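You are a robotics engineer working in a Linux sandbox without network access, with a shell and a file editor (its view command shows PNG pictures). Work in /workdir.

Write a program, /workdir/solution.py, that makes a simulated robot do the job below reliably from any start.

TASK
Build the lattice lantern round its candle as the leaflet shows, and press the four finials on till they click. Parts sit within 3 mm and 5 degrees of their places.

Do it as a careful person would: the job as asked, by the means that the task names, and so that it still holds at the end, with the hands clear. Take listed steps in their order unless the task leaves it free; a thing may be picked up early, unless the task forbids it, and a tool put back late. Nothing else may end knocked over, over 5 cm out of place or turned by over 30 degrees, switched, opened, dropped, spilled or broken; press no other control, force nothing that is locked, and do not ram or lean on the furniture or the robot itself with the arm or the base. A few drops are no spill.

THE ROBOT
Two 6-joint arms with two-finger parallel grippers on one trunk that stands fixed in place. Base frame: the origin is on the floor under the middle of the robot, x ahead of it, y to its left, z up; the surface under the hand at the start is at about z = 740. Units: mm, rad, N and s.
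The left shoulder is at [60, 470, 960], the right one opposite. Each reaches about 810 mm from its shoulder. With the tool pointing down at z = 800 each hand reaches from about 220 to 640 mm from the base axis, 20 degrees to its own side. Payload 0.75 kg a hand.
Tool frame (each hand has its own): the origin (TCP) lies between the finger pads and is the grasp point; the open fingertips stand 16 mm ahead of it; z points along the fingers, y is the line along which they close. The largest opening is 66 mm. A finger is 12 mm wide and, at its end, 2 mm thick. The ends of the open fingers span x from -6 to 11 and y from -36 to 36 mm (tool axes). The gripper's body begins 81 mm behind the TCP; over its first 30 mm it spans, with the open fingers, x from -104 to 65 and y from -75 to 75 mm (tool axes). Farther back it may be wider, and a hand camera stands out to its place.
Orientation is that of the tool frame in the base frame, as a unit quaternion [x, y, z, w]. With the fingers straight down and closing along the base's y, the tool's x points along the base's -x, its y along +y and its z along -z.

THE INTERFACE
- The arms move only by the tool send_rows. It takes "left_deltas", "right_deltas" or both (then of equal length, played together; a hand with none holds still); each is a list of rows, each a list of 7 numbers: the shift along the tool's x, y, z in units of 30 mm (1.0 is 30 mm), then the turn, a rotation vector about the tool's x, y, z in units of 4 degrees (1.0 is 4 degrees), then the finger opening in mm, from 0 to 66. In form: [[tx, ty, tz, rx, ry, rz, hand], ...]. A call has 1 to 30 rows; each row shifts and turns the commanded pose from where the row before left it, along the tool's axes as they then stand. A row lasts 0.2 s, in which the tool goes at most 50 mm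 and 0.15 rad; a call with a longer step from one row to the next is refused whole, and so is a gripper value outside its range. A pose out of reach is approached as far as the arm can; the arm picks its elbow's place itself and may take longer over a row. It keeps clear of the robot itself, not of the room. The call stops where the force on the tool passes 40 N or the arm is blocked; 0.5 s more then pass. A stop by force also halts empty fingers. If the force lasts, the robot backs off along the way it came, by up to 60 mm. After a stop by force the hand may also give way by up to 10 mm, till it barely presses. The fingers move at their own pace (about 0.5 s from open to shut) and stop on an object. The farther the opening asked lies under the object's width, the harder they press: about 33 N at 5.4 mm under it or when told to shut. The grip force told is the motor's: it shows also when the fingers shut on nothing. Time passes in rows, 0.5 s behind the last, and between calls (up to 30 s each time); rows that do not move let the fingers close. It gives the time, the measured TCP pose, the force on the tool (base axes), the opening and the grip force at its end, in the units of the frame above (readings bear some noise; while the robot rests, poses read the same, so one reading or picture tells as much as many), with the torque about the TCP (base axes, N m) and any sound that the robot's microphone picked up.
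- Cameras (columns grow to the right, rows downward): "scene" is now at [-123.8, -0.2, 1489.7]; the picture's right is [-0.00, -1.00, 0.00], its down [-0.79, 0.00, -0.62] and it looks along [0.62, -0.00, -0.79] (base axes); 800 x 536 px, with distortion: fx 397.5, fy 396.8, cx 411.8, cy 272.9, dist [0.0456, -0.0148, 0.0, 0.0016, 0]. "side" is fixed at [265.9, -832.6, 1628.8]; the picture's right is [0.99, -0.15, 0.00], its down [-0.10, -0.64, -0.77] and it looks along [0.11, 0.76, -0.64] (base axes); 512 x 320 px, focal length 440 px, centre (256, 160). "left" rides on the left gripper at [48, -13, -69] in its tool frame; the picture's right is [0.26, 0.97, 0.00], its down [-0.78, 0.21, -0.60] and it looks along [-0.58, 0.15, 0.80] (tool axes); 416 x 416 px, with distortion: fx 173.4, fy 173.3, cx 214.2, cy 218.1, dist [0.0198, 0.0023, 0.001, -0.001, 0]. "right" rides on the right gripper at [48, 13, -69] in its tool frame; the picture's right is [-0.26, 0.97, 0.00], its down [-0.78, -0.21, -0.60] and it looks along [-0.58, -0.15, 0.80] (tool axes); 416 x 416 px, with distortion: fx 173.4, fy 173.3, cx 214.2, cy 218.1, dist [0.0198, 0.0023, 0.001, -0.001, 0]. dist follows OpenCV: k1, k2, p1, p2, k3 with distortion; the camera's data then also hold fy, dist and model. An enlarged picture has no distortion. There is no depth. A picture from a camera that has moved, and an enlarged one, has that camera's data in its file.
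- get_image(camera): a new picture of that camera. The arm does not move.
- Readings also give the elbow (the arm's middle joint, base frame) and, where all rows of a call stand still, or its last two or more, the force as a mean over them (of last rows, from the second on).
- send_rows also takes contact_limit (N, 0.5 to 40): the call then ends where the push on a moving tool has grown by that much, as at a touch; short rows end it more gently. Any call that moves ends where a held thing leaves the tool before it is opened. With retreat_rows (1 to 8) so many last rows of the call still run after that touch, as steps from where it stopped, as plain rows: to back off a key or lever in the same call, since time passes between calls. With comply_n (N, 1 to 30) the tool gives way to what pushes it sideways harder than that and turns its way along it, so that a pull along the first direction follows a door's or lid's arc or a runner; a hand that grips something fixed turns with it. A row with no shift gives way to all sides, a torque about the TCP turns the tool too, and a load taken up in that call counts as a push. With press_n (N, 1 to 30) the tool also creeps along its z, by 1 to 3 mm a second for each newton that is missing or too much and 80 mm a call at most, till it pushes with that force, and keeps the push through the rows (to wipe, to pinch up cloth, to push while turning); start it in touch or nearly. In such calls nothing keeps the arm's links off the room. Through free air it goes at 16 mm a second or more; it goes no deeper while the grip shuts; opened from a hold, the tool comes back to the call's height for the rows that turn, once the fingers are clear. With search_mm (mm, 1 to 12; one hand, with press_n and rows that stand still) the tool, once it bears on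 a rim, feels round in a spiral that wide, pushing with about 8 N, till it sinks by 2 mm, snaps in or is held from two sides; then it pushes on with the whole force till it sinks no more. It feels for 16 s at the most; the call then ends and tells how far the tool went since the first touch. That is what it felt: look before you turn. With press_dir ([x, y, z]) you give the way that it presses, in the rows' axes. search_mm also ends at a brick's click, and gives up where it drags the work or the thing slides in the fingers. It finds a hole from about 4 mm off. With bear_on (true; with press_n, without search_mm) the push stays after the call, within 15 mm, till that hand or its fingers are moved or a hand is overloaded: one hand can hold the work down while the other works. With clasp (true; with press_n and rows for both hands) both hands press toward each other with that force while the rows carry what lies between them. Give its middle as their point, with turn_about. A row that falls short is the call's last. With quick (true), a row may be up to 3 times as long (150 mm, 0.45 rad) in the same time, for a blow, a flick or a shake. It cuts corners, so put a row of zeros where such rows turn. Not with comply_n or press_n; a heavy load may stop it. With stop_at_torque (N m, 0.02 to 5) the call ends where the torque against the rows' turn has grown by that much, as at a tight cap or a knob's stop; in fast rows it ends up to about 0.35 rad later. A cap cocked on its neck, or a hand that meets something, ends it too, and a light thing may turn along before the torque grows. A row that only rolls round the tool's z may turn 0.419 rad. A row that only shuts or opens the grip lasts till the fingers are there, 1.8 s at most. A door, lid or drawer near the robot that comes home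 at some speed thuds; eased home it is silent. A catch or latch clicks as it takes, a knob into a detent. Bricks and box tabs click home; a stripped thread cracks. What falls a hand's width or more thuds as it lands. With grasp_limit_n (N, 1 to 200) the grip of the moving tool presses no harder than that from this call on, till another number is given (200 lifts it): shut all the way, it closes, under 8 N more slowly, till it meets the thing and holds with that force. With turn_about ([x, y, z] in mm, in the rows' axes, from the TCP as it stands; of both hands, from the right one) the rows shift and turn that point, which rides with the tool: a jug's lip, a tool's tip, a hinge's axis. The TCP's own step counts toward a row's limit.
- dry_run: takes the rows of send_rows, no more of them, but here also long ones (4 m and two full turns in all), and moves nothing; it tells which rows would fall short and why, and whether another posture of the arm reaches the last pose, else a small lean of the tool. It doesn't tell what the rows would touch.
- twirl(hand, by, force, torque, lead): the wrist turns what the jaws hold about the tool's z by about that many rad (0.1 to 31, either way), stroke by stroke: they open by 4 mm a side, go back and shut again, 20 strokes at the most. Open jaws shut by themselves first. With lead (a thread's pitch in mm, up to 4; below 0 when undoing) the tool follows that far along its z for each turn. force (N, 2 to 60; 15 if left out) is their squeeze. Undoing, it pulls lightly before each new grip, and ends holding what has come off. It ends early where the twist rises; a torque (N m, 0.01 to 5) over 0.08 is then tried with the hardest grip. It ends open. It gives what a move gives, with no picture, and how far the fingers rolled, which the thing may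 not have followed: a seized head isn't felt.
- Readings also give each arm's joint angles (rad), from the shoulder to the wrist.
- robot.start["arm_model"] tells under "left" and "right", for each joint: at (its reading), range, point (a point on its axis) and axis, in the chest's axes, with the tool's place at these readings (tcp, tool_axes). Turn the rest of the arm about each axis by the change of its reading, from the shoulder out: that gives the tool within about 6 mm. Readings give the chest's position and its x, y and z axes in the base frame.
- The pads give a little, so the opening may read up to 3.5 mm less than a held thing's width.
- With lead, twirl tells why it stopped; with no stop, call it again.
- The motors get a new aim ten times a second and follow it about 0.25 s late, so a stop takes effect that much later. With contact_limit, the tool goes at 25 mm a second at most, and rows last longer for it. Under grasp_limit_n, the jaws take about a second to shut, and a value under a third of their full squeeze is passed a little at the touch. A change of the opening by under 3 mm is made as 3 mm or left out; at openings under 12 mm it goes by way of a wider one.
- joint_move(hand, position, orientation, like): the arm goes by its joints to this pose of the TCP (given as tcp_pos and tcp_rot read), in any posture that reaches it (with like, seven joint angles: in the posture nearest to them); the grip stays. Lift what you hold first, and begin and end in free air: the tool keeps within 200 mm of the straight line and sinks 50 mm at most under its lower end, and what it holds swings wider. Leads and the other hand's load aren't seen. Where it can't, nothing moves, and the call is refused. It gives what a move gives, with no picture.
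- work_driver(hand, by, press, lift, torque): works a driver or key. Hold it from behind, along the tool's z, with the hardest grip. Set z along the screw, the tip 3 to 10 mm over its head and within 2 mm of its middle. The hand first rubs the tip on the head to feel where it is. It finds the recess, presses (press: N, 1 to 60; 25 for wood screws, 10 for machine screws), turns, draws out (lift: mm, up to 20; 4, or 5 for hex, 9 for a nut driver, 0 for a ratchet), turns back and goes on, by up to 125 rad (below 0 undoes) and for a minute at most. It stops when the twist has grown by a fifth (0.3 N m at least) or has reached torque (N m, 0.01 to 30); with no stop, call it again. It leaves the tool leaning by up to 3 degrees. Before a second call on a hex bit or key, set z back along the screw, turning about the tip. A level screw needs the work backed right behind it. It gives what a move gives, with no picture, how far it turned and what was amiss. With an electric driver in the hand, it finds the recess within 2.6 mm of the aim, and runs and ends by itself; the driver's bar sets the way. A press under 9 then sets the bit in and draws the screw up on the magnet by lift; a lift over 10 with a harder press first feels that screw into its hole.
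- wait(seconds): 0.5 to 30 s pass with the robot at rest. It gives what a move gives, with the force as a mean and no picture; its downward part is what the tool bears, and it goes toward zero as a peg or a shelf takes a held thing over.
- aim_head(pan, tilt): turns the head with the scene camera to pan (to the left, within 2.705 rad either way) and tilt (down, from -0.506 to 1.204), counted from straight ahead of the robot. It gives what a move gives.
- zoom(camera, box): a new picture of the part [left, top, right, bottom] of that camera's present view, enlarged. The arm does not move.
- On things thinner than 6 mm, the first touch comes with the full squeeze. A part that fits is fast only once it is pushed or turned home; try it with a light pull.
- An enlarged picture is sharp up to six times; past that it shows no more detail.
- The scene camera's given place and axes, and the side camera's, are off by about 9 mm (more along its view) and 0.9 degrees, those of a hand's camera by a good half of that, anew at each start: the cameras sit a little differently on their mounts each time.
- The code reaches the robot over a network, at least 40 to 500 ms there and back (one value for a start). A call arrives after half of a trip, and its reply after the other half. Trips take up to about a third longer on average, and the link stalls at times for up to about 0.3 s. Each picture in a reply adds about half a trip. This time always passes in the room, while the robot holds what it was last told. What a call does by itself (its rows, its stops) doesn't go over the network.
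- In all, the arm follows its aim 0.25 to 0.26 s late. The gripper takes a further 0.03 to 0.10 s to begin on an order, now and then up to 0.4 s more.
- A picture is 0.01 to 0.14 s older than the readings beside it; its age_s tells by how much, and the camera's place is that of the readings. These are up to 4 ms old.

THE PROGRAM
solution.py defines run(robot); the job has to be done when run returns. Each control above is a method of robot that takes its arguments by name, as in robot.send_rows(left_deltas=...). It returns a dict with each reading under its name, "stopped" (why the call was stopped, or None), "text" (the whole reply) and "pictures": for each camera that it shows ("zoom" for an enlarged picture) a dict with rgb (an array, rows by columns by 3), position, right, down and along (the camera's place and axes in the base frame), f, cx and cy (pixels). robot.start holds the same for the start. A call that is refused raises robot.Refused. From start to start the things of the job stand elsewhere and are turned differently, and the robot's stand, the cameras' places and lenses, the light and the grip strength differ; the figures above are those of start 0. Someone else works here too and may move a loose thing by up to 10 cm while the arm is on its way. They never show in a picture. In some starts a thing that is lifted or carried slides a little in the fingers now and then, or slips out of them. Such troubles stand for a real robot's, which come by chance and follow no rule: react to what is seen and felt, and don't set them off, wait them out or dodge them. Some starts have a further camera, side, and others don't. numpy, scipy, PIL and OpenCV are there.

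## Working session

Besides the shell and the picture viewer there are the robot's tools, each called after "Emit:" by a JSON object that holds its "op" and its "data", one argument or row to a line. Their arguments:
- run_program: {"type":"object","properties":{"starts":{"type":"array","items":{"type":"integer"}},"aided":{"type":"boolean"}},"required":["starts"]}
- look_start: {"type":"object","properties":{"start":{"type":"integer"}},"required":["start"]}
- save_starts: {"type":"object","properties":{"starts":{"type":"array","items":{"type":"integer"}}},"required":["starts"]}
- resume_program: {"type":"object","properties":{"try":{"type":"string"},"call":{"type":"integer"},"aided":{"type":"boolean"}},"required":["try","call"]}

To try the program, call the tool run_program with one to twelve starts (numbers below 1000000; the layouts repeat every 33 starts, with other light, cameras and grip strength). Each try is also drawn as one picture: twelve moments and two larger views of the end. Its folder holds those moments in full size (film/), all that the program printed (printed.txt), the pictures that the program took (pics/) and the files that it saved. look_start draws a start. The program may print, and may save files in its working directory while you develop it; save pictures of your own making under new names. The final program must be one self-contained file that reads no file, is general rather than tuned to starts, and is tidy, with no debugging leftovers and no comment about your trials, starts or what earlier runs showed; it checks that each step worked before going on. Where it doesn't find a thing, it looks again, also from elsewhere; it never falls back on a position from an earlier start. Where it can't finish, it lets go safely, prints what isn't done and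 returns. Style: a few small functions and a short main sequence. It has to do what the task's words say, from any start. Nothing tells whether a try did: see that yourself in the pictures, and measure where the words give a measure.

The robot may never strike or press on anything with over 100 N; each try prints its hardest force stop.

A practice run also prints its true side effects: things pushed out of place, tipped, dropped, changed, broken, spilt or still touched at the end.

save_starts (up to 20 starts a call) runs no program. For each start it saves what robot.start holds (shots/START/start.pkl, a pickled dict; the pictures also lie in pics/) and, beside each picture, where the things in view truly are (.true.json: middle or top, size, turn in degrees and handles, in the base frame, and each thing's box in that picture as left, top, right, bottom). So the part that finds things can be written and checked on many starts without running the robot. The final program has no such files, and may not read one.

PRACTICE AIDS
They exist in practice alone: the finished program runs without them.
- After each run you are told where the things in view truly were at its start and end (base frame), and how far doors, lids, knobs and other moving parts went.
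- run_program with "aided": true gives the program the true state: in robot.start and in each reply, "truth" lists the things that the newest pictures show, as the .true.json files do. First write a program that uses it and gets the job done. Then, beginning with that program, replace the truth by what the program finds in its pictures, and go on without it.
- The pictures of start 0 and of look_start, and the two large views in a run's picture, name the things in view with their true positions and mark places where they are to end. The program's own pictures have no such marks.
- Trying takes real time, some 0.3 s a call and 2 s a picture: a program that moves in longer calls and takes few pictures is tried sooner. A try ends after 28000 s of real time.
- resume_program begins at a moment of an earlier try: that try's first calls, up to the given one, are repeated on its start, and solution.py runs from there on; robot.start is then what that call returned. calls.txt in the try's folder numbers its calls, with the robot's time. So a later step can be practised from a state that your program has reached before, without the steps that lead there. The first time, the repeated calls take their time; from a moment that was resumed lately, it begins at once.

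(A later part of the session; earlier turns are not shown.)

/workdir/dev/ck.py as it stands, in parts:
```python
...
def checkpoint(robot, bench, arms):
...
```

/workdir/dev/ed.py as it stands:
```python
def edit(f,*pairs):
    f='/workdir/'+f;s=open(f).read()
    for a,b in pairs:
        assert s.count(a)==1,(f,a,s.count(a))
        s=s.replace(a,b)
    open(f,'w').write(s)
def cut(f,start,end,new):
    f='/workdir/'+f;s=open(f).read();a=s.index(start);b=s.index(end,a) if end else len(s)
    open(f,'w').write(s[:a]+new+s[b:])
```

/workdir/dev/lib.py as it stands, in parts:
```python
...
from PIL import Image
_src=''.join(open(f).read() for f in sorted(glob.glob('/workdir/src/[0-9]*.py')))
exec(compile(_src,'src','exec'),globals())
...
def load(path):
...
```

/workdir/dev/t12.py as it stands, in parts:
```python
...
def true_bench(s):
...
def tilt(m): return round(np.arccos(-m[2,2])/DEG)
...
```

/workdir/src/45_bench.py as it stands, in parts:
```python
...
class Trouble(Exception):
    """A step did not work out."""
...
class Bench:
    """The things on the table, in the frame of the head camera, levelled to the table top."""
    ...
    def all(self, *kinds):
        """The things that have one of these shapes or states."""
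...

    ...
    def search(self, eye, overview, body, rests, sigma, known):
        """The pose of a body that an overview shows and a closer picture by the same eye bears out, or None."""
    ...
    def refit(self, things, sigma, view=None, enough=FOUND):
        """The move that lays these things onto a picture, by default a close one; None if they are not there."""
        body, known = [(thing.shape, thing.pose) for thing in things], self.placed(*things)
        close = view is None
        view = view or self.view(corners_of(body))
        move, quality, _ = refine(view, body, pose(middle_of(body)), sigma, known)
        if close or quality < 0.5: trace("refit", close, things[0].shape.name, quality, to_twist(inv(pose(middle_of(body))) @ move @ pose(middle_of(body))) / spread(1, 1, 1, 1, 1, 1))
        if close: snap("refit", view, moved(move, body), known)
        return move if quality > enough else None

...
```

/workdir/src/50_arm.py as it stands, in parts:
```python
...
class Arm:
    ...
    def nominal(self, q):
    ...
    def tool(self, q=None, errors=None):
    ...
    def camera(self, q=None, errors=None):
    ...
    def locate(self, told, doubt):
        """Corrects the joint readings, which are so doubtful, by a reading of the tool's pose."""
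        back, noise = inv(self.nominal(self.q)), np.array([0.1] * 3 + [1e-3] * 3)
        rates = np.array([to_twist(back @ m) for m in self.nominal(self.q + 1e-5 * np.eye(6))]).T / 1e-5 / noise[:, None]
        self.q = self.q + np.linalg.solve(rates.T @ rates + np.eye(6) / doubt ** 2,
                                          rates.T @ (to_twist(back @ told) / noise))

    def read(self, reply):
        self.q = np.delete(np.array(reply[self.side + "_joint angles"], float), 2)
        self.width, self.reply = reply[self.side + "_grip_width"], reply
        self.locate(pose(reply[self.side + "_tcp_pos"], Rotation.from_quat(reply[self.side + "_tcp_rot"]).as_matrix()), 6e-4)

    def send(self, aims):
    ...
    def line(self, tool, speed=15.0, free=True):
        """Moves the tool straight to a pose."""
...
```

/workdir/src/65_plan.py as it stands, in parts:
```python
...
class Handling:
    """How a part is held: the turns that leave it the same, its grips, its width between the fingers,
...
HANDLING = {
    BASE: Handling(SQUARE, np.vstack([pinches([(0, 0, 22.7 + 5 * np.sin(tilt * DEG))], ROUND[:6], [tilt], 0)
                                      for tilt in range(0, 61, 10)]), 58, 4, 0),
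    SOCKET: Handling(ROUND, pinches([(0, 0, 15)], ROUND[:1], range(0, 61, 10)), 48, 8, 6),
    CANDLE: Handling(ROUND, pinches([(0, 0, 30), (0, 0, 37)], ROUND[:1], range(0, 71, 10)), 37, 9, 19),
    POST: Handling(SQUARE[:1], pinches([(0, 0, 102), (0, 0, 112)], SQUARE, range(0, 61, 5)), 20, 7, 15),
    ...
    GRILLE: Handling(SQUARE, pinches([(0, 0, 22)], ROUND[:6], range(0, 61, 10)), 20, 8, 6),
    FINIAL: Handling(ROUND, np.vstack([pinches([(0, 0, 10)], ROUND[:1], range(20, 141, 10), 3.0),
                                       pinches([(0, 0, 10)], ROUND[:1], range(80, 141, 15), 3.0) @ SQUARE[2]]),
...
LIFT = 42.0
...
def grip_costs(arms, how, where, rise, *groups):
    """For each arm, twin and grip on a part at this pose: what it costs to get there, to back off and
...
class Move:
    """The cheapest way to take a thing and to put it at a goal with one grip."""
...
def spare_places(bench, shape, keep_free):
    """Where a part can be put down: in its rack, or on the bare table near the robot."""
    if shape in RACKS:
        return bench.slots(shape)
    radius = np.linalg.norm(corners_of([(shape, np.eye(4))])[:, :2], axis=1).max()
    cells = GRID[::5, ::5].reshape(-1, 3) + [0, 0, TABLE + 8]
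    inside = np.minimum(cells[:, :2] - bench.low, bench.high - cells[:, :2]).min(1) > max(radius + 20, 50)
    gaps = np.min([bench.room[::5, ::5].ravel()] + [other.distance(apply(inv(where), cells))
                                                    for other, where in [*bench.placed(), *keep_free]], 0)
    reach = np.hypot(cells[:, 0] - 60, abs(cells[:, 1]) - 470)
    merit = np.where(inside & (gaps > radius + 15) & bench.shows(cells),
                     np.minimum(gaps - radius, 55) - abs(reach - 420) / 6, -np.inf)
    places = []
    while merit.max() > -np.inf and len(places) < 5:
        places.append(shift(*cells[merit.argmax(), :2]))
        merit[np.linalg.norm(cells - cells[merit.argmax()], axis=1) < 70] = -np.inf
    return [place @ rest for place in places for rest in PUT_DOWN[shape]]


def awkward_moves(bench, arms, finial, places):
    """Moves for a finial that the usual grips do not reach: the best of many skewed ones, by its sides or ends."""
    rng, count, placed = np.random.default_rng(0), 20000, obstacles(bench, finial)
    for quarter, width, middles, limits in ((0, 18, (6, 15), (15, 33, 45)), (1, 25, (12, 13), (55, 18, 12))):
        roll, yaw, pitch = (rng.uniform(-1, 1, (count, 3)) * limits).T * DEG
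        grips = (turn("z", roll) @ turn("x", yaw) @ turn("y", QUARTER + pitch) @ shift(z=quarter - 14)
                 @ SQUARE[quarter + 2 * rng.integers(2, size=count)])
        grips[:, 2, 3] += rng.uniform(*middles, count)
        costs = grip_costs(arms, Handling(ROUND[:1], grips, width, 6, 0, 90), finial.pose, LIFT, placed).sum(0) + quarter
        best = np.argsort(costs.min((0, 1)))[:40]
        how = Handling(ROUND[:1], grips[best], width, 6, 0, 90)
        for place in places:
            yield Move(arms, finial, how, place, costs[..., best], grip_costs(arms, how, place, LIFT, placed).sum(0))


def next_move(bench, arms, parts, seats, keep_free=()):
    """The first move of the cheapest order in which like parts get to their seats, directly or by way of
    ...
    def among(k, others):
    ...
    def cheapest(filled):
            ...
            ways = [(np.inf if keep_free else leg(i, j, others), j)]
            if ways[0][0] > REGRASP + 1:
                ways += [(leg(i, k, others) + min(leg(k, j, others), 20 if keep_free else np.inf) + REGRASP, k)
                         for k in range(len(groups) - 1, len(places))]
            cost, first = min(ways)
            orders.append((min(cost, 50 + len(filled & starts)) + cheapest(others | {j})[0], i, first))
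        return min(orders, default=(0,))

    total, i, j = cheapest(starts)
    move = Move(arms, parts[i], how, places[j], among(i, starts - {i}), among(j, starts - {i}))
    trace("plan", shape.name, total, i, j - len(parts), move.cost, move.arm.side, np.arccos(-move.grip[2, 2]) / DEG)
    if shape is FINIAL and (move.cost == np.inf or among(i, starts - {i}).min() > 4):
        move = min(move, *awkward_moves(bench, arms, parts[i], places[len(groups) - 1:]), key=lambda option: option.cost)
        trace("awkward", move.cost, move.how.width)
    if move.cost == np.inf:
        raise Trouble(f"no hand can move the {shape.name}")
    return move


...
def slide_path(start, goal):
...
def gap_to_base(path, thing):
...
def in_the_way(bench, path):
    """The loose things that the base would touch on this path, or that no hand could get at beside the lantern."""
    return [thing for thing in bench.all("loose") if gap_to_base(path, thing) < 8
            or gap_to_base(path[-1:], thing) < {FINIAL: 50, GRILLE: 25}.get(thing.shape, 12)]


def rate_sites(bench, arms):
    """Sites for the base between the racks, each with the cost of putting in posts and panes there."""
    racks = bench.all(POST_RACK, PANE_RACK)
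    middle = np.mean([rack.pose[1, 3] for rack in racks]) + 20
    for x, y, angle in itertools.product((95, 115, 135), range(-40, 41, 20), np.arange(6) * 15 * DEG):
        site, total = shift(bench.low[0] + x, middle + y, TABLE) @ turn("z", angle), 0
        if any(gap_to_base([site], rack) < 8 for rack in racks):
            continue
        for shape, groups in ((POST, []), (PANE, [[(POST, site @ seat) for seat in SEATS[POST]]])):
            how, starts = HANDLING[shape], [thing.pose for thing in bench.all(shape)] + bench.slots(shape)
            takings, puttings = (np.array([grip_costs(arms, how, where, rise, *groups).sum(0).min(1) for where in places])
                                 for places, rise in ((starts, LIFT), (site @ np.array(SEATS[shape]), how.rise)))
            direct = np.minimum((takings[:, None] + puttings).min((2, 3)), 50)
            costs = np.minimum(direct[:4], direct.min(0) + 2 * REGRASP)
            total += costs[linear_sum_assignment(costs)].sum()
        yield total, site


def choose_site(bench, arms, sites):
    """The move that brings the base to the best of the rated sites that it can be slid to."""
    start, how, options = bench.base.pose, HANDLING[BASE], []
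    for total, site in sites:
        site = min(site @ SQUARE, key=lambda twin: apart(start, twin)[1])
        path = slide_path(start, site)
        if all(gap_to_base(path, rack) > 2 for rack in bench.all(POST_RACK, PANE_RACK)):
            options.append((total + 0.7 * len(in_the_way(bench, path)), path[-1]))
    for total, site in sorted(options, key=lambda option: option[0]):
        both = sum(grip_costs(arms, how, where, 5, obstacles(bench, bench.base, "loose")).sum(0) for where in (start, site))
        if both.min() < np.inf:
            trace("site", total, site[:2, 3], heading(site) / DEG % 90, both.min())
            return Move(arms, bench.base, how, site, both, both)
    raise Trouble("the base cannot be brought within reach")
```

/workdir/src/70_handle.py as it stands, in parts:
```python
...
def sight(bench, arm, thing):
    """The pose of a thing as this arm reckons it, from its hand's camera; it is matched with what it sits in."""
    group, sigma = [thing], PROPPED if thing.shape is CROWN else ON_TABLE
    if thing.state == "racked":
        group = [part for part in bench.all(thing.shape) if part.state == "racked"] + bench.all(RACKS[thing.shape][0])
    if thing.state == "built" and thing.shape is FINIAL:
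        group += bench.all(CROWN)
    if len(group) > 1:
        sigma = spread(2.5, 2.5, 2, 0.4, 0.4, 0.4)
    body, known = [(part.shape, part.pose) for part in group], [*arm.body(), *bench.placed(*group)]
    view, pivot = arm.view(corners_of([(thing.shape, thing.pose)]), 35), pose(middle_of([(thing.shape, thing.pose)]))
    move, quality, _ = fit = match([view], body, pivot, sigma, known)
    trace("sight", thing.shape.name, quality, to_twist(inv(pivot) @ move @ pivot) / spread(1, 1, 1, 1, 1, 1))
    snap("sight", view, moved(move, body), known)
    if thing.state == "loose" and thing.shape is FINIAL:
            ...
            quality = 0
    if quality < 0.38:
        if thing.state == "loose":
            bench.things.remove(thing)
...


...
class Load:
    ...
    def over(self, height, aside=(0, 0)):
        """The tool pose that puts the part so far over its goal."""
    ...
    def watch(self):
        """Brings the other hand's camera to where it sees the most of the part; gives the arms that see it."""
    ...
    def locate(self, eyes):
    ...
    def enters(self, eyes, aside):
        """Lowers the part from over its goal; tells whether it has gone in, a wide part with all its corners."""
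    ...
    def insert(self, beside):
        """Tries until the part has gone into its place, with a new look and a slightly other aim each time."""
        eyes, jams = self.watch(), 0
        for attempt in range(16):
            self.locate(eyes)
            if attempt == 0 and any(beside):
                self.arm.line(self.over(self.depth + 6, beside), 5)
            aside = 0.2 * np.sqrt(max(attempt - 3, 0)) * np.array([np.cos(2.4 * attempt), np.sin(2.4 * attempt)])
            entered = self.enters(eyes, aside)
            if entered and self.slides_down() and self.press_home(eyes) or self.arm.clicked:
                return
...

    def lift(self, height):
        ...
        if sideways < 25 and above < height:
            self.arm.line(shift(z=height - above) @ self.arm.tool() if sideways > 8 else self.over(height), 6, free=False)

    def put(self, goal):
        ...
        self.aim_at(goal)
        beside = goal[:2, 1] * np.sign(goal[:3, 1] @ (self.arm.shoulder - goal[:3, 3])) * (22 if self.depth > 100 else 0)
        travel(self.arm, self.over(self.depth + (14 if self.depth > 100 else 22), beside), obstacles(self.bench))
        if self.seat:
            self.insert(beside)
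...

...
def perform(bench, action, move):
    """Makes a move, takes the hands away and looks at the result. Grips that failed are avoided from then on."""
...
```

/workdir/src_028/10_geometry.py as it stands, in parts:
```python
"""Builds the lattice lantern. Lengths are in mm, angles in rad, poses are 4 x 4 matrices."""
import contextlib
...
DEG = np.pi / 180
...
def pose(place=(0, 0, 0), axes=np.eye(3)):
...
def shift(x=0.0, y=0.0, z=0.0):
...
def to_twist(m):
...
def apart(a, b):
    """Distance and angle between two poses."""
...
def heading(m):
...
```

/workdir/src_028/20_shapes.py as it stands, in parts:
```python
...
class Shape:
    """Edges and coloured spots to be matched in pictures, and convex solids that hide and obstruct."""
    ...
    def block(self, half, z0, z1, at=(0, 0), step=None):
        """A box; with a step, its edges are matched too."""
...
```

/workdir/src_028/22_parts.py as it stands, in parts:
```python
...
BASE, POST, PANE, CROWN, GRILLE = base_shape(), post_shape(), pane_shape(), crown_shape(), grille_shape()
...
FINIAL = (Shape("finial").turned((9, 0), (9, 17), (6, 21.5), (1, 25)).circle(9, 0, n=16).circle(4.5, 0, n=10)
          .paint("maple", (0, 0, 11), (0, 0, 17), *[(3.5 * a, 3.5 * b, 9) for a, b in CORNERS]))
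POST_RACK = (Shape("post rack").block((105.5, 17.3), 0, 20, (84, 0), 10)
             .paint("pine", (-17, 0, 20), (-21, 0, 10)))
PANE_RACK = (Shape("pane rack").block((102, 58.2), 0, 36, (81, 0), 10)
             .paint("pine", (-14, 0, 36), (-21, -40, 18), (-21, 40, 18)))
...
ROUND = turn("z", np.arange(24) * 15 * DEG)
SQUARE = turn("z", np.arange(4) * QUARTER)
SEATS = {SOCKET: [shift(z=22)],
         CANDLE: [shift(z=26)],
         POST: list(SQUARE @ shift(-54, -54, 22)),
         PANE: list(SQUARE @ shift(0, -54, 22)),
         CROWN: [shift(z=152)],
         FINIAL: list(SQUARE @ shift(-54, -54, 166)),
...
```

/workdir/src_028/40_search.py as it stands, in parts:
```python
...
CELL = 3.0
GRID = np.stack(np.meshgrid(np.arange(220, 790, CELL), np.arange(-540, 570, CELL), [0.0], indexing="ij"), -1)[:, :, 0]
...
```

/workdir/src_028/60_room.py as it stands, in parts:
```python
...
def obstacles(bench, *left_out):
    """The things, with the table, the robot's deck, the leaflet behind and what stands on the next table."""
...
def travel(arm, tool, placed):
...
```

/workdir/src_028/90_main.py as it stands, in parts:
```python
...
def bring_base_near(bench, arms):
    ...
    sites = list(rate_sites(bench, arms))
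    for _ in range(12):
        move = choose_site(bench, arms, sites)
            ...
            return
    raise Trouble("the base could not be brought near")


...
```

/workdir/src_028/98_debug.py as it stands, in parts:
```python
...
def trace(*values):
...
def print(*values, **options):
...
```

```bash
cd /workdir/dev; python - <<'E'
from ed import *
edit('src/65_plan.py',
('range(20, 141, 10), 3.0)','range(0, 141, 10), 3.0)'),
('> max(radius + 20, 50)','> max(0.7 * radius + 15, 50)'),
('(gaps > radius + 15)','(gaps > radius + min(15, 250 / radius))'),
('''    if shape is FINIAL and (move.cost == np.inf or among(i, starts - {i}).min() > 4):
        move = min(move, *awkward_moves(bench, arms, parts[i], places[len(groups) - 1:]), key=lambda option: option.cost)
''','''    if keep_free and j in ends:
        move.cost = np.inf
    if shape is FINIAL and (move.cost == np.inf or among(i, starts - {i}).min() > 4):
        options = [move, *awkward_moves(bench, arms, parts[i], places[len(groups) - 1:])]
        move = min(options, key=lambda option: option.cost)
'''),
('''    return [thing for thing in bench.all("loose") if gap_to_base(path, thing) < 8
''','''    return [thing for thing in bench.all("loose")
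            if gap_to_base(path, thing) < min(8, gap_to_base(path[:1], thing) - 0.5)
'''))
cut('src/65_plan.py','def choose_site',None,'''def next_site_move(bench, arms, sites):
    """The next move toward the best site that can be cleared: of a thing that is in the way, or of the base."""
    start, how, options = bench.base.pose, HANDLING[BASE], []
    for total, site in sites:
        path = slide_path(start, min(site @ SQUARE, key=lambda twin: apart(start, twin)[1]))
        if all(gap_to_base(path, rack) > 2 for rack in bench.all(POST_RACK, PANE_RACK)):
            options.append((total + 0.7 * len(in_the_way(bench, path)), path))
    for total, path in sorted(options, key=lambda option: option[0]):
        site, blocking = path[-1], in_the_way(bench, path)
        placed = obstacles(bench, bench.base, *blocking)
        costs = sum(grip_costs(arms, how, where, 5, placed).sum(0) for where in (start, site))
        if costs.min() == np.inf:
            continue
        trace("site", total, site[:2, 3], heading(site) / DEG % 90, costs.min())
        if not blocking:
            return Move(arms, bench.base, how, site, costs, costs)
        keep_free = [(BASE, where) for where in path] + [(Shape().block(110, 0, 22), site)]
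        for thing in blocking:
            with contextlib.suppress(Trouble):
                return next_move(bench, arms, [thing], [site @ SEATS[thing.shape][0]], keep_free)
    raise Trouble("the base cannot be brought within reach")
''')
cut('src/90_main.py','    for _ in range(12):','    raise Trouble("the base could not be brought near")','''    for _ in range(14):
        checkpoint(bench.robot, bench, arms)
        move = next_site_move(bench, arms, sites)
        perform(bench, slide_base if move.thing is bench.base else carry, move)
        distance, angle = apart(bench.base.pose, move.goal)
        if move.thing is bench.base and distance < 12 and angle < 8 * DEG:
            return
''')
edit('src/70_handle.py',
('    if quality < 0.38:','    if quality < (0.3 if thing.state == "built" and thing.shape is FINIAL else 0.38):'),
('''        eyes, jams = self.watch(), 0
''','''        eyes, jams = self.watch(), 0
        inward = (self.arm.shoulder - self.goal[:3, 3])[:2]
        inward *= 0.4 / np.linalg.norm(inward)  # a sinking hand drifts away from its shoulder
'''),
('''            aside = 0.2 * np.sqrt(max(attempt - 3, 0)) * np.array([np.cos(2.4 * attempt), np.sin(2.4 * attempt)])
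            entered = self.enters(eyes, aside)
''','''            spiral = 0.25 * np.sqrt(max(attempt - 3, 0)) * np.array([np.cos(2.4 * attempt), np.sin(2.4 * attempt)])
            entered = self.enters(eyes, inward + spiral)
'''))
E
cat > y13.py <<'E'
from t12 import *
lib.trace=lambda *a:None
def clear(b):
    out=[];sites=list(rate_sites(b,arms));best=min(t for t,_ in sites)
    try:
        for k in range(14):
            mv=next_site_move(b,arms,sites);th=mv.thing
            if th is b.base:
                tot=min(sites,key=lambda s:apart(s[1],mv.goal)[0]+min(apart(s[1]@q,mv.goal)[1] for q in SQUARE))[0]
                out.append(f'SITE {mv.goal[0,3]-b.low[0]:.0f},{mv.goal[1,3]-b.all(POST_RACK)[0].pose[1,3]:.0f},{heading(mv.goal)/DEG%90:.0f} {mv.arm.side[0]}{tilt(mv.grip)} c{mv.cost:.1f} rate {tot:.1f}/{best:.1f}');break
            th.pose=mv.goal;out.append(f'{th.shape.name[:3]}>{mv.goal[0,3]-b.low[0]:.0f},{mv.goal[1,3]-b.all(POST_RACK)[0].pose[1,3]:.0f}({mv.cost:.1f})')
    except Trouble as e: out.append('FAIL '+str(e))
    return out
if __name__=='__main__':
  for s in map(int,sys.argv[1:]):
    t0=time.time();print(s,*clear(true_bench(s)),f'{time.time()-t0:.0f}s',flush=True)
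E
sed -n '/^def bring_base_near/,/^def assemble/p' ../src/90_main.py; (timeout 560 python y13.py 29 0 1 2 3 4 5 > ../pics/t1.txt 2>&1 & timeout 560 python y13.py 6 7 8 9 10 11 12 > ../pics/t2.txt 2>&1; wait); cat ../pics/t1.txt ../pics/t2.txt
```

```text
def bring_base_near(bench, arms):
    """Clears the way and slides the base to where the hands reach all round it."""
    sites = list(rate_sites(bench, arms))
    for _ in range(14):
        checkpoint(bench.robot, bench, arms)
        move = next_site_move(bench, arms, sites)
        perform(bench, slide_base if move.thing is bench.base else carry, move)
        distance, angle = apart(bench.base.pose, move.goal)
        if move.thing is bench.base and distance < 12 and angle < 8 * DEG:
            return
    raise Trouble("the base could not be brought near")


def assemble(bench, arms, shape):
29 gri>229,-500(0.0) fin>115,-509(1.3) fin>343,-509(1.7) SITE 95,-182,0 r20 c0.9 rate 3.3/3.3 100s
0 soc>164,85(0.0) can>59,-5(0.1) fin>149,218(1.3) fin>59,-410(3.5) SITE 95,-182,15 l30 c1.3 rate 11.1/11.1 87s
1 soc>154,200(0.0) can>259,-505(0.0) SITE 95,-162,15 l30 c1.6 rate 1.4/1.4 81s
2 soc>274,-505(0.1) fin>112,-505(1.4) SITE 95,-162,15 l30 c1.9 rate 1.4/1.4 90s
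3 soc>164,-500(0.1) SITE 95,-182,0 r50 c4.3 rate 8.1/8.1 56s
4 fin>134,-428(1.3) fin>194,-488(1.6) SITE 95,-182,0 r30 c2.2 rate 8.1/8.1 78s
6 soc>184,200(0.0) fin>64,-368(1.7) SITE 95,-162,15 r30 c1.7 rate 1.4/1.4 93s
7 soc>64,70(0.0) fin>145,-461(1.5) SITE 95,-182,30 l10 c0.1 rate 3.9/3.9 95s
8 fin>214,-482(1.5) SITE 115,-182,90 l30 c1.0 rate 4.1/3.3 91s
9 gri>179,-500(0.0) fin>68,-404(3.2) fin>74,-472(1.8) SITE 95,-182,0 r30 c1.7 rate 8.1/8.1 85s
10 fin>179,-488(1.4) fin>209,-428(2.3) SITE 95,-182,0 r50 c4.1 rate 8.1/8.1 83s
11 soc>64,200(0.0) can>214,-490(0.0) SITE 95,-162,15 l30 c2.9 rate 1.4/1.4 81s
```

```bash
cd /workdir/dev; grep -c next_site_move ../src/*.py | grep -v ":0"; cat > y14.py <<'E'
from y13 import *
import re
class Replay:
    def __init__(s,run):
        s.fs=sorted([f for f in glob.glob(f'../runs/{run}/pics/*.png')],key=lambda f:int(re.findall(r'(\d+)_[a-z]+\.png',f)[0]))
    def pic(s,f):
        d=json.load(open(f[:-4]+'.json'));d['rgb']=np.array(Image.open(f).convert('RGB'));return d
    def aim_head(s,**k): pass
    def get_image(s,camera):
        z=[i for i,f in enumerate(s.fs) if f.endswith('zoom.png')][0]
        f=[f for f in s.fs[:z] if f.endswith('scene.png')][-1];s.fs=s.fs[z:]
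        return {'pictures':{'scene':s.pic(f)}}
    def zoom(s,**k): return {'pictures':{'zoom':s.pic(s.fs.pop(0))}}
lib.snap=lambda *a,**k:None
b=Bench(Replay('033_start194'),0,.9);b.robot=None
pickle.dump([(t.shape.name,t.pose) for t in b.things],open('/tmp/x.pkl','wb'))
print(b.low,b.high,[(t.shape.name[:3],t.pose[:2,3]) for t in b.all('loose')])
g=b.all(GRILLE)[0];site=shift(321,-88,740)
print([p[:2,3] for p in spare_places(b,GRILLE,[(Shape().block(110,0,22),site)])])
im=np.uint8(np.clip(b.room*3,0,255))[::-1,::-1];Image.fromarray(cv2.resize(im,None,fx=3,fy=3,interpolation=cv2.INTER_NEAREST)).save('../pics/a.png')
print(GRID[0,0],GRID[-1,-1],CELL)
print(*clear(b))
E
timeout 560 python y14.py
```

```text
../src/65_plan.py:1
../src/90_main.py:1
[ 226. -438.] [687.8 330. ] [('cro', array([451.13, 225.01])), ('gri', array([316.75, -31.99])), ('soc', array([ 307.69, -249.57])), ('can', array([606.57,   9.73])), ('fin', array([ 367.87, -317.3 ])), ('fin', array([ 374.6 , -124.49])), ('fin', array([ 291.23, -173.07])), ('fin', array([ 313.59, -354.81]))]
[array([ 460., -360.]), array([295., 150.]), array([ 625., -360.]), array([ 535., -360.]), array([310., 225.])]
[ 220. -540.    0.] [787. 567.   0.] 3.0
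gri>234,-454(0.0) fin>108,-298(1.3) SITE 95,-122,90 r20 c0.6 rate 2.8/2.2
```

```bash
cd /workdir/dev; (nohup python y13.py 5 12 13 14 15 16 17 18 19 20 21 > ../pics/t1.txt 2>&1 &) ; (nohup python y13.py 22 23 24 25 26 27 28 30 31 32 > ../pics/t2.txt 2>&1 &); cat ../src/40_search.py; cat > final.py <<'E'
"""Writes the program without its debugging lines."""
import glob,re,ast,sys
out=[]
for f in sorted(glob.glob('/workdir/src/[0-9]*.py')):
    if '98_' in f: continue
    for l in open(f):
        if re.search(r'\b(trace|snap|checkpoint)\(|# trace$',l): continue
        out.append(l)
text=re.sub(r'\n\n\n+(?=    )','\n\n',''.join(out)).rstrip()+'\n'
tree=ast.parse(text)
for fn in ast.walk(tree):
    if isinstance(fn,ast.FunctionDef):
        st={n.id for n in ast.walk(fn) if isinstance(n,ast.Name) and isinstance(n.ctx,ast.Store)}|{a.arg for a in fn.args.args}
        ld={n.id for n in ast.walk(fn) if isinstance(n,ast.Name) and isinstance(n.ctx,ast.Load)}
        if st-ld-{'_','self'}: print('unused in',fn.name,st-ld-{'_','self'})
names={n.name for n in ast.walk(tree) if isinstance(n,(ast.FunctionDef,ast.ClassDef))}|{t.id for n in tree.body if isinstance(n,ast.Assign) for x in n.targets for t in ast.walk(x) if isinstance(t,ast.Name)}
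for n in sorted(names):
    if len(re.findall(r'\b'+n+r'\b',text))<2 and n not in('run','__init__'): print('never used',n)
for k,l in enumerate(text.split('\n'),1):
    if len(l)>120: print('long',k,len(l),l.strip()[:90])
open(sys.argv[1],'w').write(text);print(text.count('\n'),'lines')
E
python final.py /workdir/pics/final.py
```

```text
# ---------------------------------------------------------------- searching the table

# Middle and width of each colour's redness, yellowness and lightness, against the table top.
COLOURS = {"walnut": ((0.185, 0.13, -0.95), (0.06, 0.08, 0.55)),
           "cherry": ((0.22, 0.15, -0.25), (0.05, 0.06, 0.30)),
           "maple": ((0.16, 0.23, -0.40), (0.055, 0.075, 0.60)),
           "pine": ((0.135, 0.32, -0.50), (0.05, 0.07, 0.75)),
           "brass": ((0.14, 0.62, -0.60), (0.13, 0.42, 0.95)),
           "flame": ((0.20, 0.38, -0.50), (0.08, 0.15, 0.40)),
           "wax": ((0.02, 0.05, -0.05), (0.06, 0.10, 0.55)),
           "table": ((-0.01, 0.0, -0.10), (0.06, 0.07, 0.60))}
CELL = 3.0
GRID = np.stack(np.meshgrid(np.arange(220, 790, CELL), np.arange(-540, 570, CELL), [0.0], indexing="ij"), -1)[:, :, 0]


def sample(view, image, points):
    pixels = np.float32(view.project(points).reshape(-1, 2))
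    values = [cv2.remap(image, chunk[None], None, cv2.INTER_LINEAR)[0]
              for chunk in np.array_split(pixels, len(pixels) // 30000 + 1)]
    return np.concatenate(values).reshape(np.shape(points)[:-1] + image.shape[2:])


def silhouettes(view, placed, grown=0.0):
    mask = np.zeros(view.image.shape[:2], np.uint8)
    for shape, where in placed:
        for hull in shape.hulls:
            cv2.fillConvexPoly(mask, cv2.convexHull(np.int32(np.rint(view.project(apply(where, hull))))), 1)
    return cv2.distanceTransform(1 - mask, cv2.DIST_L2, 3) <= grown


def table_white(view):
    seen = sample(view, view.image, GRID.reshape(-1, 3) + [0, 0, TABLE])
    grey = seen[np.ptp(seen, axis=1) < 0.2 * seen.max(1)]
    return np.median(grey[grey[:, 1] > 0.6 * np.percentile(grey[:, 1], 90)], 0)


def colour_map(view, colour):
    """How well each pixel fits a colour."""
    red, green, blue = np.log((view.image + 8) / (table_white(view) + 8)).transpose(2, 0, 1)
    mean, width = np.float32(COLOURS[colour])
    shade = 1 - 0.6 * np.minimum(green, 0)
    misfit = np.square((np.dstack([(red - green) / shade, (green - blue) / shade, green]) - mean) / width)
    return np.float32(np.exp(-0.5 * np.square(misfit).sum(2)))


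def edge_maps(view):
    """How strong an edge lies near each pixel, for eight directions of its course."""
    dx, dy = (cv2.Sobel(view.image, -1, k, 1 - k) / 8 for k in (1, 0))
    xx, xy, yy = (dx * dx).sum(2), (dx * dy).sum(2), (dy * dy).sum(2)
    light = cv2.blur(view.image.mean(2), (7, 7)) + 40
    maps = []
    for angle in np.arange(8) * np.pi / 8:
        c, s = float(np.cos(angle)), float(np.sin(angle))
        along = np.maximum(c * c * xx + 2 * c * s * xy + s * s * yy, 0)
        strength = np.maximum(np.sqrt(abs(xx + yy - along)) - np.sqrt(along), 0) / light
        maps.append(cv2.blur(cv2.dilate(strength / (strength + 0.05), np.ones((3, 3))), (3, 3)))
    return maps


def likeness(view, body, known):
    """How well the colours of a body show at its spots, and not round about it."""
    spots = [(colour, apply(where, spot)) for shape, where in body for colour, spot in shape.spots]
    if not spots:
        return 1.0
    maps = {colour: colour_map(view, colour) for colour in dict(spots)}
    free = ~silhouettes(view, known, 1)
    scale = view.focal / np.linalg.norm(spots[0][1] - view.pose[:3, 3])
    around = silhouettes(view, body, 9 * scale) & ~silhouettes(view, body, 3 * scale) & free
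    inside = np.mean([sample(view, maps[colour], spot) for colour, spot in spots])
    return inside * (1 - maps[spots[0][0]][around].sum() / (around.sum() + 1))


def likely_places(view, body, rests, known, cells):
    """Where on the table a body may be, likeliest first; for each place its likeliest resting poses."""
    explained = silhouettes(view, known, 1)
    colours = {colour: np.where(explained, np.float32(0.3), colour_map(view, colour))
               for colour in {colour for shape, _ in body for colour, _ in shape.spots}}
    edges = [np.where(explained, np.float32(0.3), strength) for strength in edge_maps(view)]
    scores = np.zeros((len(rests), len(cells)))
    for rest, score in zip(rests, scores):
        spots = [(colours[name], apply(rest @ where, spot)) for shape, where in body for name, spot in shape.spots]
        left, missing = np.arange(len(cells)), np.zeros(len(cells))
        for fits, spot in spots:
            if len(left):
                missing[left] += (1 - sample(view, fits, cells[left] + spot)) / len(spots)
                left = left[missing[left] < 0.48]
        if len(left):
            middle = cells[left[missing[left].argmin()]]
            placed = [(shape, shift(*middle) @ rest @ where) for shape, where in body]
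            points, tangents = map(np.vstack, zip(*[edges_in_sight(view.pose[:3, 3], *part, placed)
                                                    for part in placed]))
            course = view.project(points + tangents) - view.project(points)
            bins = np.rint(np.arctan2(course[:, 1], course[:, 0]) * 8 / np.pi).astype(int) % 8
            picked = np.unique(np.linspace(0, len(points) - 1, 70).astype(int))
            score[left] = (1 - missing[left]) * np.mean(
                [sample(view, edges[bins[i]], cells[left] + points[i] - middle) for i in picked], 0)
    best = scores.max(0)
    while best.max() > 0.18:
        distance = np.linalg.norm(cells - cells[best.argmax()], axis=1)
        near = np.flatnonzero(distance < 8)
        yield [shift(*cells[near[scores[k, near].argmax()]]) @ rests[k]
               for k in np.argsort(-scores[:, near].max(1))[:6] if scores[k, near].max() > 0]
        best[distance < 17] = 0
unused in evidence {'fit'}
unused in next_move {'total'}
unused in refit {'close'}
long 837 121 rates = np.array([to_twist(back @ m) for m in self.nominal(self.q + 1e-5 * np.eye(6))]).T 
long 844 125 self.locate(pose(reply[self.side + "_tcp_pos"], Rotation.from_quat(reply[self.side + "_tcp
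long 1214 121 costs = grip_costs(arms, Handling(ROUND[:1], grips, width, 6, 0, 90), finial.pose, LIFT, p
long 1302 122 takings, puttings = (np.array([grip_costs(arms, how, where, rise, *groups).sum(0).min(1) f
long 1554 122 self.arm.line(shift(z=height - above) @ self.arm.tool() if sideways > 8 else self.over(hei
long 1559 121 beside = goal[:2, 1] * np.sign(goal[:3, 1] @ (self.arm.shoulder - goal[:3, 3])) * (22 if s
1722 lines
```

```bash
cd /workdir/dev; sed -i 's/r.\\b(trace|snap|checkpoint)/r'"'"'(?<![.\\w])(trace|snap|checkpoint)/' final.py; grep -n "re.search" final.py; python - <<'E'
from ed import *
edit('src/10_geometry.py',('''"""Builds the lattice lantern. Lengths are in mm, angles in rad, poses are 4 x 4 matrices."""''',
'''"""Builds the lattice lantern in the leaflet's order: base, socket, candle, posts, panes, crown, finials, grille.

The parts are found by matching their shapes to the head camera's pictures, and each arm's errors are learnt with
its own camera. One hand puts a part in while the other one's camera watches. The table is surveyed anew after
every move, and what did not work is tried again. Lengths are in mm, angles in rad, poses are 4 x 4 matrices.
"""'''))
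edit('src/45_bench.py',('        close = view is None\n','        close = view is None  # trace\n'))
edit('src/50_arm.py',
('''        rates = np.array([to_twist(back @ m) for m in self.nominal(self.q + 1e-5 * np.eye(6))]).T / 1e-5 / noise[:, None]
''','''        rates = np.array([to_twist(back @ m) / noise for m in self.nominal(self.q + 1e-5 * np.eye(6))]).T / 1e-5
'''),
('''        self.locate(pose(reply[self.side + "_tcp_pos"], Rotation.from_quat(reply[self.side + "_tcp_rot"]).as_matrix()), 6e-4)
''','''        axes = Rotation.from_quat(reply[self.side + "_tcp_rot"]).as_matrix()
        self.locate(pose(reply[self.side + "_tcp_pos"], axes), 6e-4)
'''))
edit('src/65_plan.py',
('''        costs = grip_costs(arms, Handling(ROUND[:1], grips, width, 6, 0, 90), finial.pose, LIFT, placed).sum(0) + quarter
''','''        how = Handling(ROUND[:1], grips, width, 6, 0, 90)
        costs = grip_costs(arms, how, finial.pose, LIFT, placed).sum(0) + quarter
'''),
('''    total, i, j = cheapest(starts)
''','''    _, i, j = cheapest(starts)
'''),('trace("plan", shape.name, total,','trace("plan", shape.name, _,'),
('''            takings, puttings = (np.array([grip_costs(arms, how, where, rise, *groups).sum(0).min(1) for where in places])
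''','''            takings, puttings = (np.array([grip_costs(arms, how, at, rise, *groups).sum(0).min(1) for at in places])
'''))
edit('src/70_handle.py',
('''            self.arm.line(shift(z=height - above) @ self.arm.tool() if sideways > 8 else self.over(height), 6, free=False)
''','''            tool = shift(z=height - above) @ self.arm.tool() if sideways > 8 else self.over(height)
            self.arm.line(tool, 6, free=False)
'''),
('''        beside = goal[:2, 1] * np.sign(goal[:3, 1] @ (self.arm.shoulder - goal[:3, 3])) * (22 if self.depth > 100 else 0)
        travel(self.arm, self.over(self.depth + (14 if self.depth > 100 else 22), beside), obstacles(self.bench))
''','''        distance, height = (22, 14) if self.depth > 100 else (0, 22)
        beside = distance * goal[:2, 1] * np.sign(goal[:3, 1] @ (self.arm.shoulder - goal[:3, 3]))
        travel(self.arm, self.over(self.depth + height, beside), obstacles(self.bench))
'''))
E
python final.py /workdir/pics/final.py; cd ..; cat src/[0-9][0-79]*.py src/90_main.py >/dev/null; cat $(ls src/[0-9]*.py | grep -v 98_) | diff - pics/final.py | grep '^[<>]' | cut -c1-90 | sed 's/  */ /g'; sleep 420; cat pics/t1.txt pics/t2.txt
```

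```text
7:        if re.search(r'(?<![.\w])(trace|snap|checkpoint)\(|# trace$',l): continue
1731 lines
< trace("search", body[0][0].name, (move @ where)[:3, 3], quality, colours)
< trace("edges", front - racks[:, 0].min(), right, left)
< trace("leaflet", self.leaflet[:2, 3] - self.all(POST_RACK)[0].pose[:2, 3], h
< close = view is None # trace
< if close or quality < 0.5: trace("refit", close, things[0].shape.name, quality, 
< if close: snap("refit", view, moved(move, body), known)
< trace("built", *[f"{t.shape.name[:3]}:{self.shows(apply(t.pose, t.shape.points),
< trace("HEARD", heard) if heard else None
< trace(" FORCE", self.reply[self.side + "_force"]) if free and np.linalg.norm(s
< trace(" settle", miss)
< trace(" creep", to_twist(inv(self.nominal(self.q) @ self.mount) @ view.pose) /
< if best[0] < 0: trace(" route", best[0], best[1], allowed)
< trace("calib", arm.q, quality, to_twist(inv(view.pose) @ move @ view.pose) / spr
< trace(" outlier", np.array(misfits))
< trace("errors", arm.errors / PRIOR, np.array(misfits))
< trace("plan", shape.name, _, i, j - len(parts), move.cost, move.arm.side, np.arccos(
< trace("awkward", move.cost, move.how.width)
< trace("site", total, site[:2, 3], heading(site) / DEG % 90, costs.min())
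< trace("sight", thing.shape.name, quality, to_twist(inv(pivot) @ move @ pivot) / spre
< snap("sight", view, moved(move, body), known)
< trace(" arrived", (arm.tool() - thing.pose @ move.grip @ shift(z=-STAND_OFF))[:3, 
< trace(" near", back, (arm.tool() - tool)[:3, 3])
< trace("grasp", move.arm.width, to_twist(hold @ move.grip) / spread(1, 1, 1, 1, 1, 1)
< def told(self): # trace
< now, goal = self.arm.tool() @ self.hold, self.offset @ self.goal # trace
< return np.r_[apply(now, self.foot) - apply(goal, self.foot), to_twist(now @ inv(
< 
< trace("watch", len(options), watcher.camera()[:3, 3] - self.mouth[:3, 3]
< trace(" slide", -slide[2, 3], np.array([fit[1] for fit in matches]), *[
< for view in views: snap("slid", view, moved(move, part), cover)
< trace("SLID", quality, fits[0][0], (move @ pads - pads)[:3, 3])
< trace(" refine", "holder " if eye is arm else "watcher", ("seat", "part")[
< for eye, view in zip(eyes, views): view.pose = (np.eye(4) if eye is arm else sel
< trace(" slips", *(self.slips / spread(1, 1, 1, 1, 1, 1)).round(1))
< trace("over", self.told())
< trace("down", self.depth - 7, self.told(), self.arm.reply[self.arm.side + "_forc
< trace("entered", self.told())
< trace("down", round(height), self.told(), self.arm.reply[self.arm.side + "_f
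< trace("pressed", force, self.told(), self.arm.reply[self.arm.side + "_force"
< trace("seen", self.told())
< trace("TROUBLE", trouble, move.arm.width)
< trace("pressing", force, apply(arm.tool(), tips) - apply(shift(z=-HOVER) @ above
< checkpoint(bench.robot, bench, arms)
< checkpoint(bench.robot, bench, arms)
< robot = Counted(robot); SNAPS[0] = 0 # trace
< if RESUME: return resumed(robot) # trace
5 fin>175,166(1.8) fin>205,91(1.5) SITE 95,-182,30 l20 c0.4 rate 3.9/3.9 117s
12 fin>115,-441(1.5) SITE 95,-182,15 l20 c0.4 rate 3.3/3.3 94s
13 soc>229,-465(0.0) fin>126,-450(1.4) fin>328,-486(1.5) SITE 95,-142,0 r30 c1.7 rate 1.5/1.5 110s
14 soc>229,-495(0.0) SITE 95,-142,0 r20 c0.8 rate 1.5/1.5 81s
22 can>289,-505(0.0) SITE 95,-142,15 r30 c1.9 rate 2.2/1.4 95s
23 soc>109,-460(0.0) fin>64,-382(1.3) SITE 95,-182,15 r50 c3.1 rate 2.1/1.4 100s
24 soc>229,205(0.0) can>244,115(0.0) SITE 95,-182,30 l20 c0.7 rate 3.9/3.9 92s
25 soc>94,-460(0.1) fin>199,-492(1.5) SITE 95,-162,15 l30 c2.1 rate 1.4/1.4 95s
```

```bash
cd /workdir/dev; python - <<'E'
from ed import *
edit('src/65_plan.py',('    for total, path in sorted(options','    for _, path in sorted(options'),('trace("site", total,','trace("site", _,'))
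E
python final.py /workdir/pics/final.py; sleep 560; cat ../pics/t1.txt ../pics/t2.txt | grep -vE "^(5|12|13|14|22|23|24|25) "
```

```text
1731 lines
15 soc>269,-505(0.0) SITE 95,-182,0 l40 c3.2 rate 9.1/9.1 58s
16 soc>319,-495(0.0) fin>126,-495(1.4) SITE 95,-162,90 r30 c1.0 rate 1.6/1.5 89s
17 soc>274,-505(0.1) SITE 95,-162,15 l40 c2.9 rate 1.4/1.4 70s
18 soc>244,-505(0.0) fin>64,-412(1.3) fin>229,-418(1.3) SITE 95,-162,15 l30 c2.1 rate 1.4/1.4 103s
19 soc>179,-500(0.0) fin>173,214(2.9) SITE 95,-182,90 r30 c3.7 rate 8.1/8.1 72s
20 can>214,100(0.0) fin>154,-482(2.0) SITE 95,-182,30 l20 c0.3 rate 3.9/3.9 141s
21 soc>179,-500(0.2) fin>80,-491(1.3) SITE 95,-182,0 r40 c2.8 rate 8.1/8.1 43s
26 can>179,-500(0.2) fin>92,-455(1.5) SITE 95,-182,0 r40 c2.6 rate 8.1/8.1 77s
27 SITE 95,-162,15 r20 c1.4 rate 1.4/1.4 74s
28 soc>214,-505(0.0) can>64,5(0.0) fin>112,-505(1.3) SITE 95,-162,15 l30 c1.4 rate 1.4/1.4 94s
30 soc>214,-490(0.1) gri>64,125(0.0) fin>64,-368(1.5) SITE 95,-162,15 l30 c1.7 rate 1.4/1.4 87s
31 can>199,-495(0.0) SITE 95,-142,0 r20 c1.2 rate 1.5/1.5 84s
32 SITE 95,-182,15 r30 c3.1 rate 2.1/1.4 78s
```

```bash
cd /workdir; cp pics/final.py solution.py; cp solution.py solution_034.py; rm -rf src_034; cp -r src src_034; python -c "import solution; print('ok')"; grep -n "open(\|pickle\|trace\|snap(" solution.py
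```

```text
ok
400:    return fit[1] * fit[2][:3, :3].trace()
```

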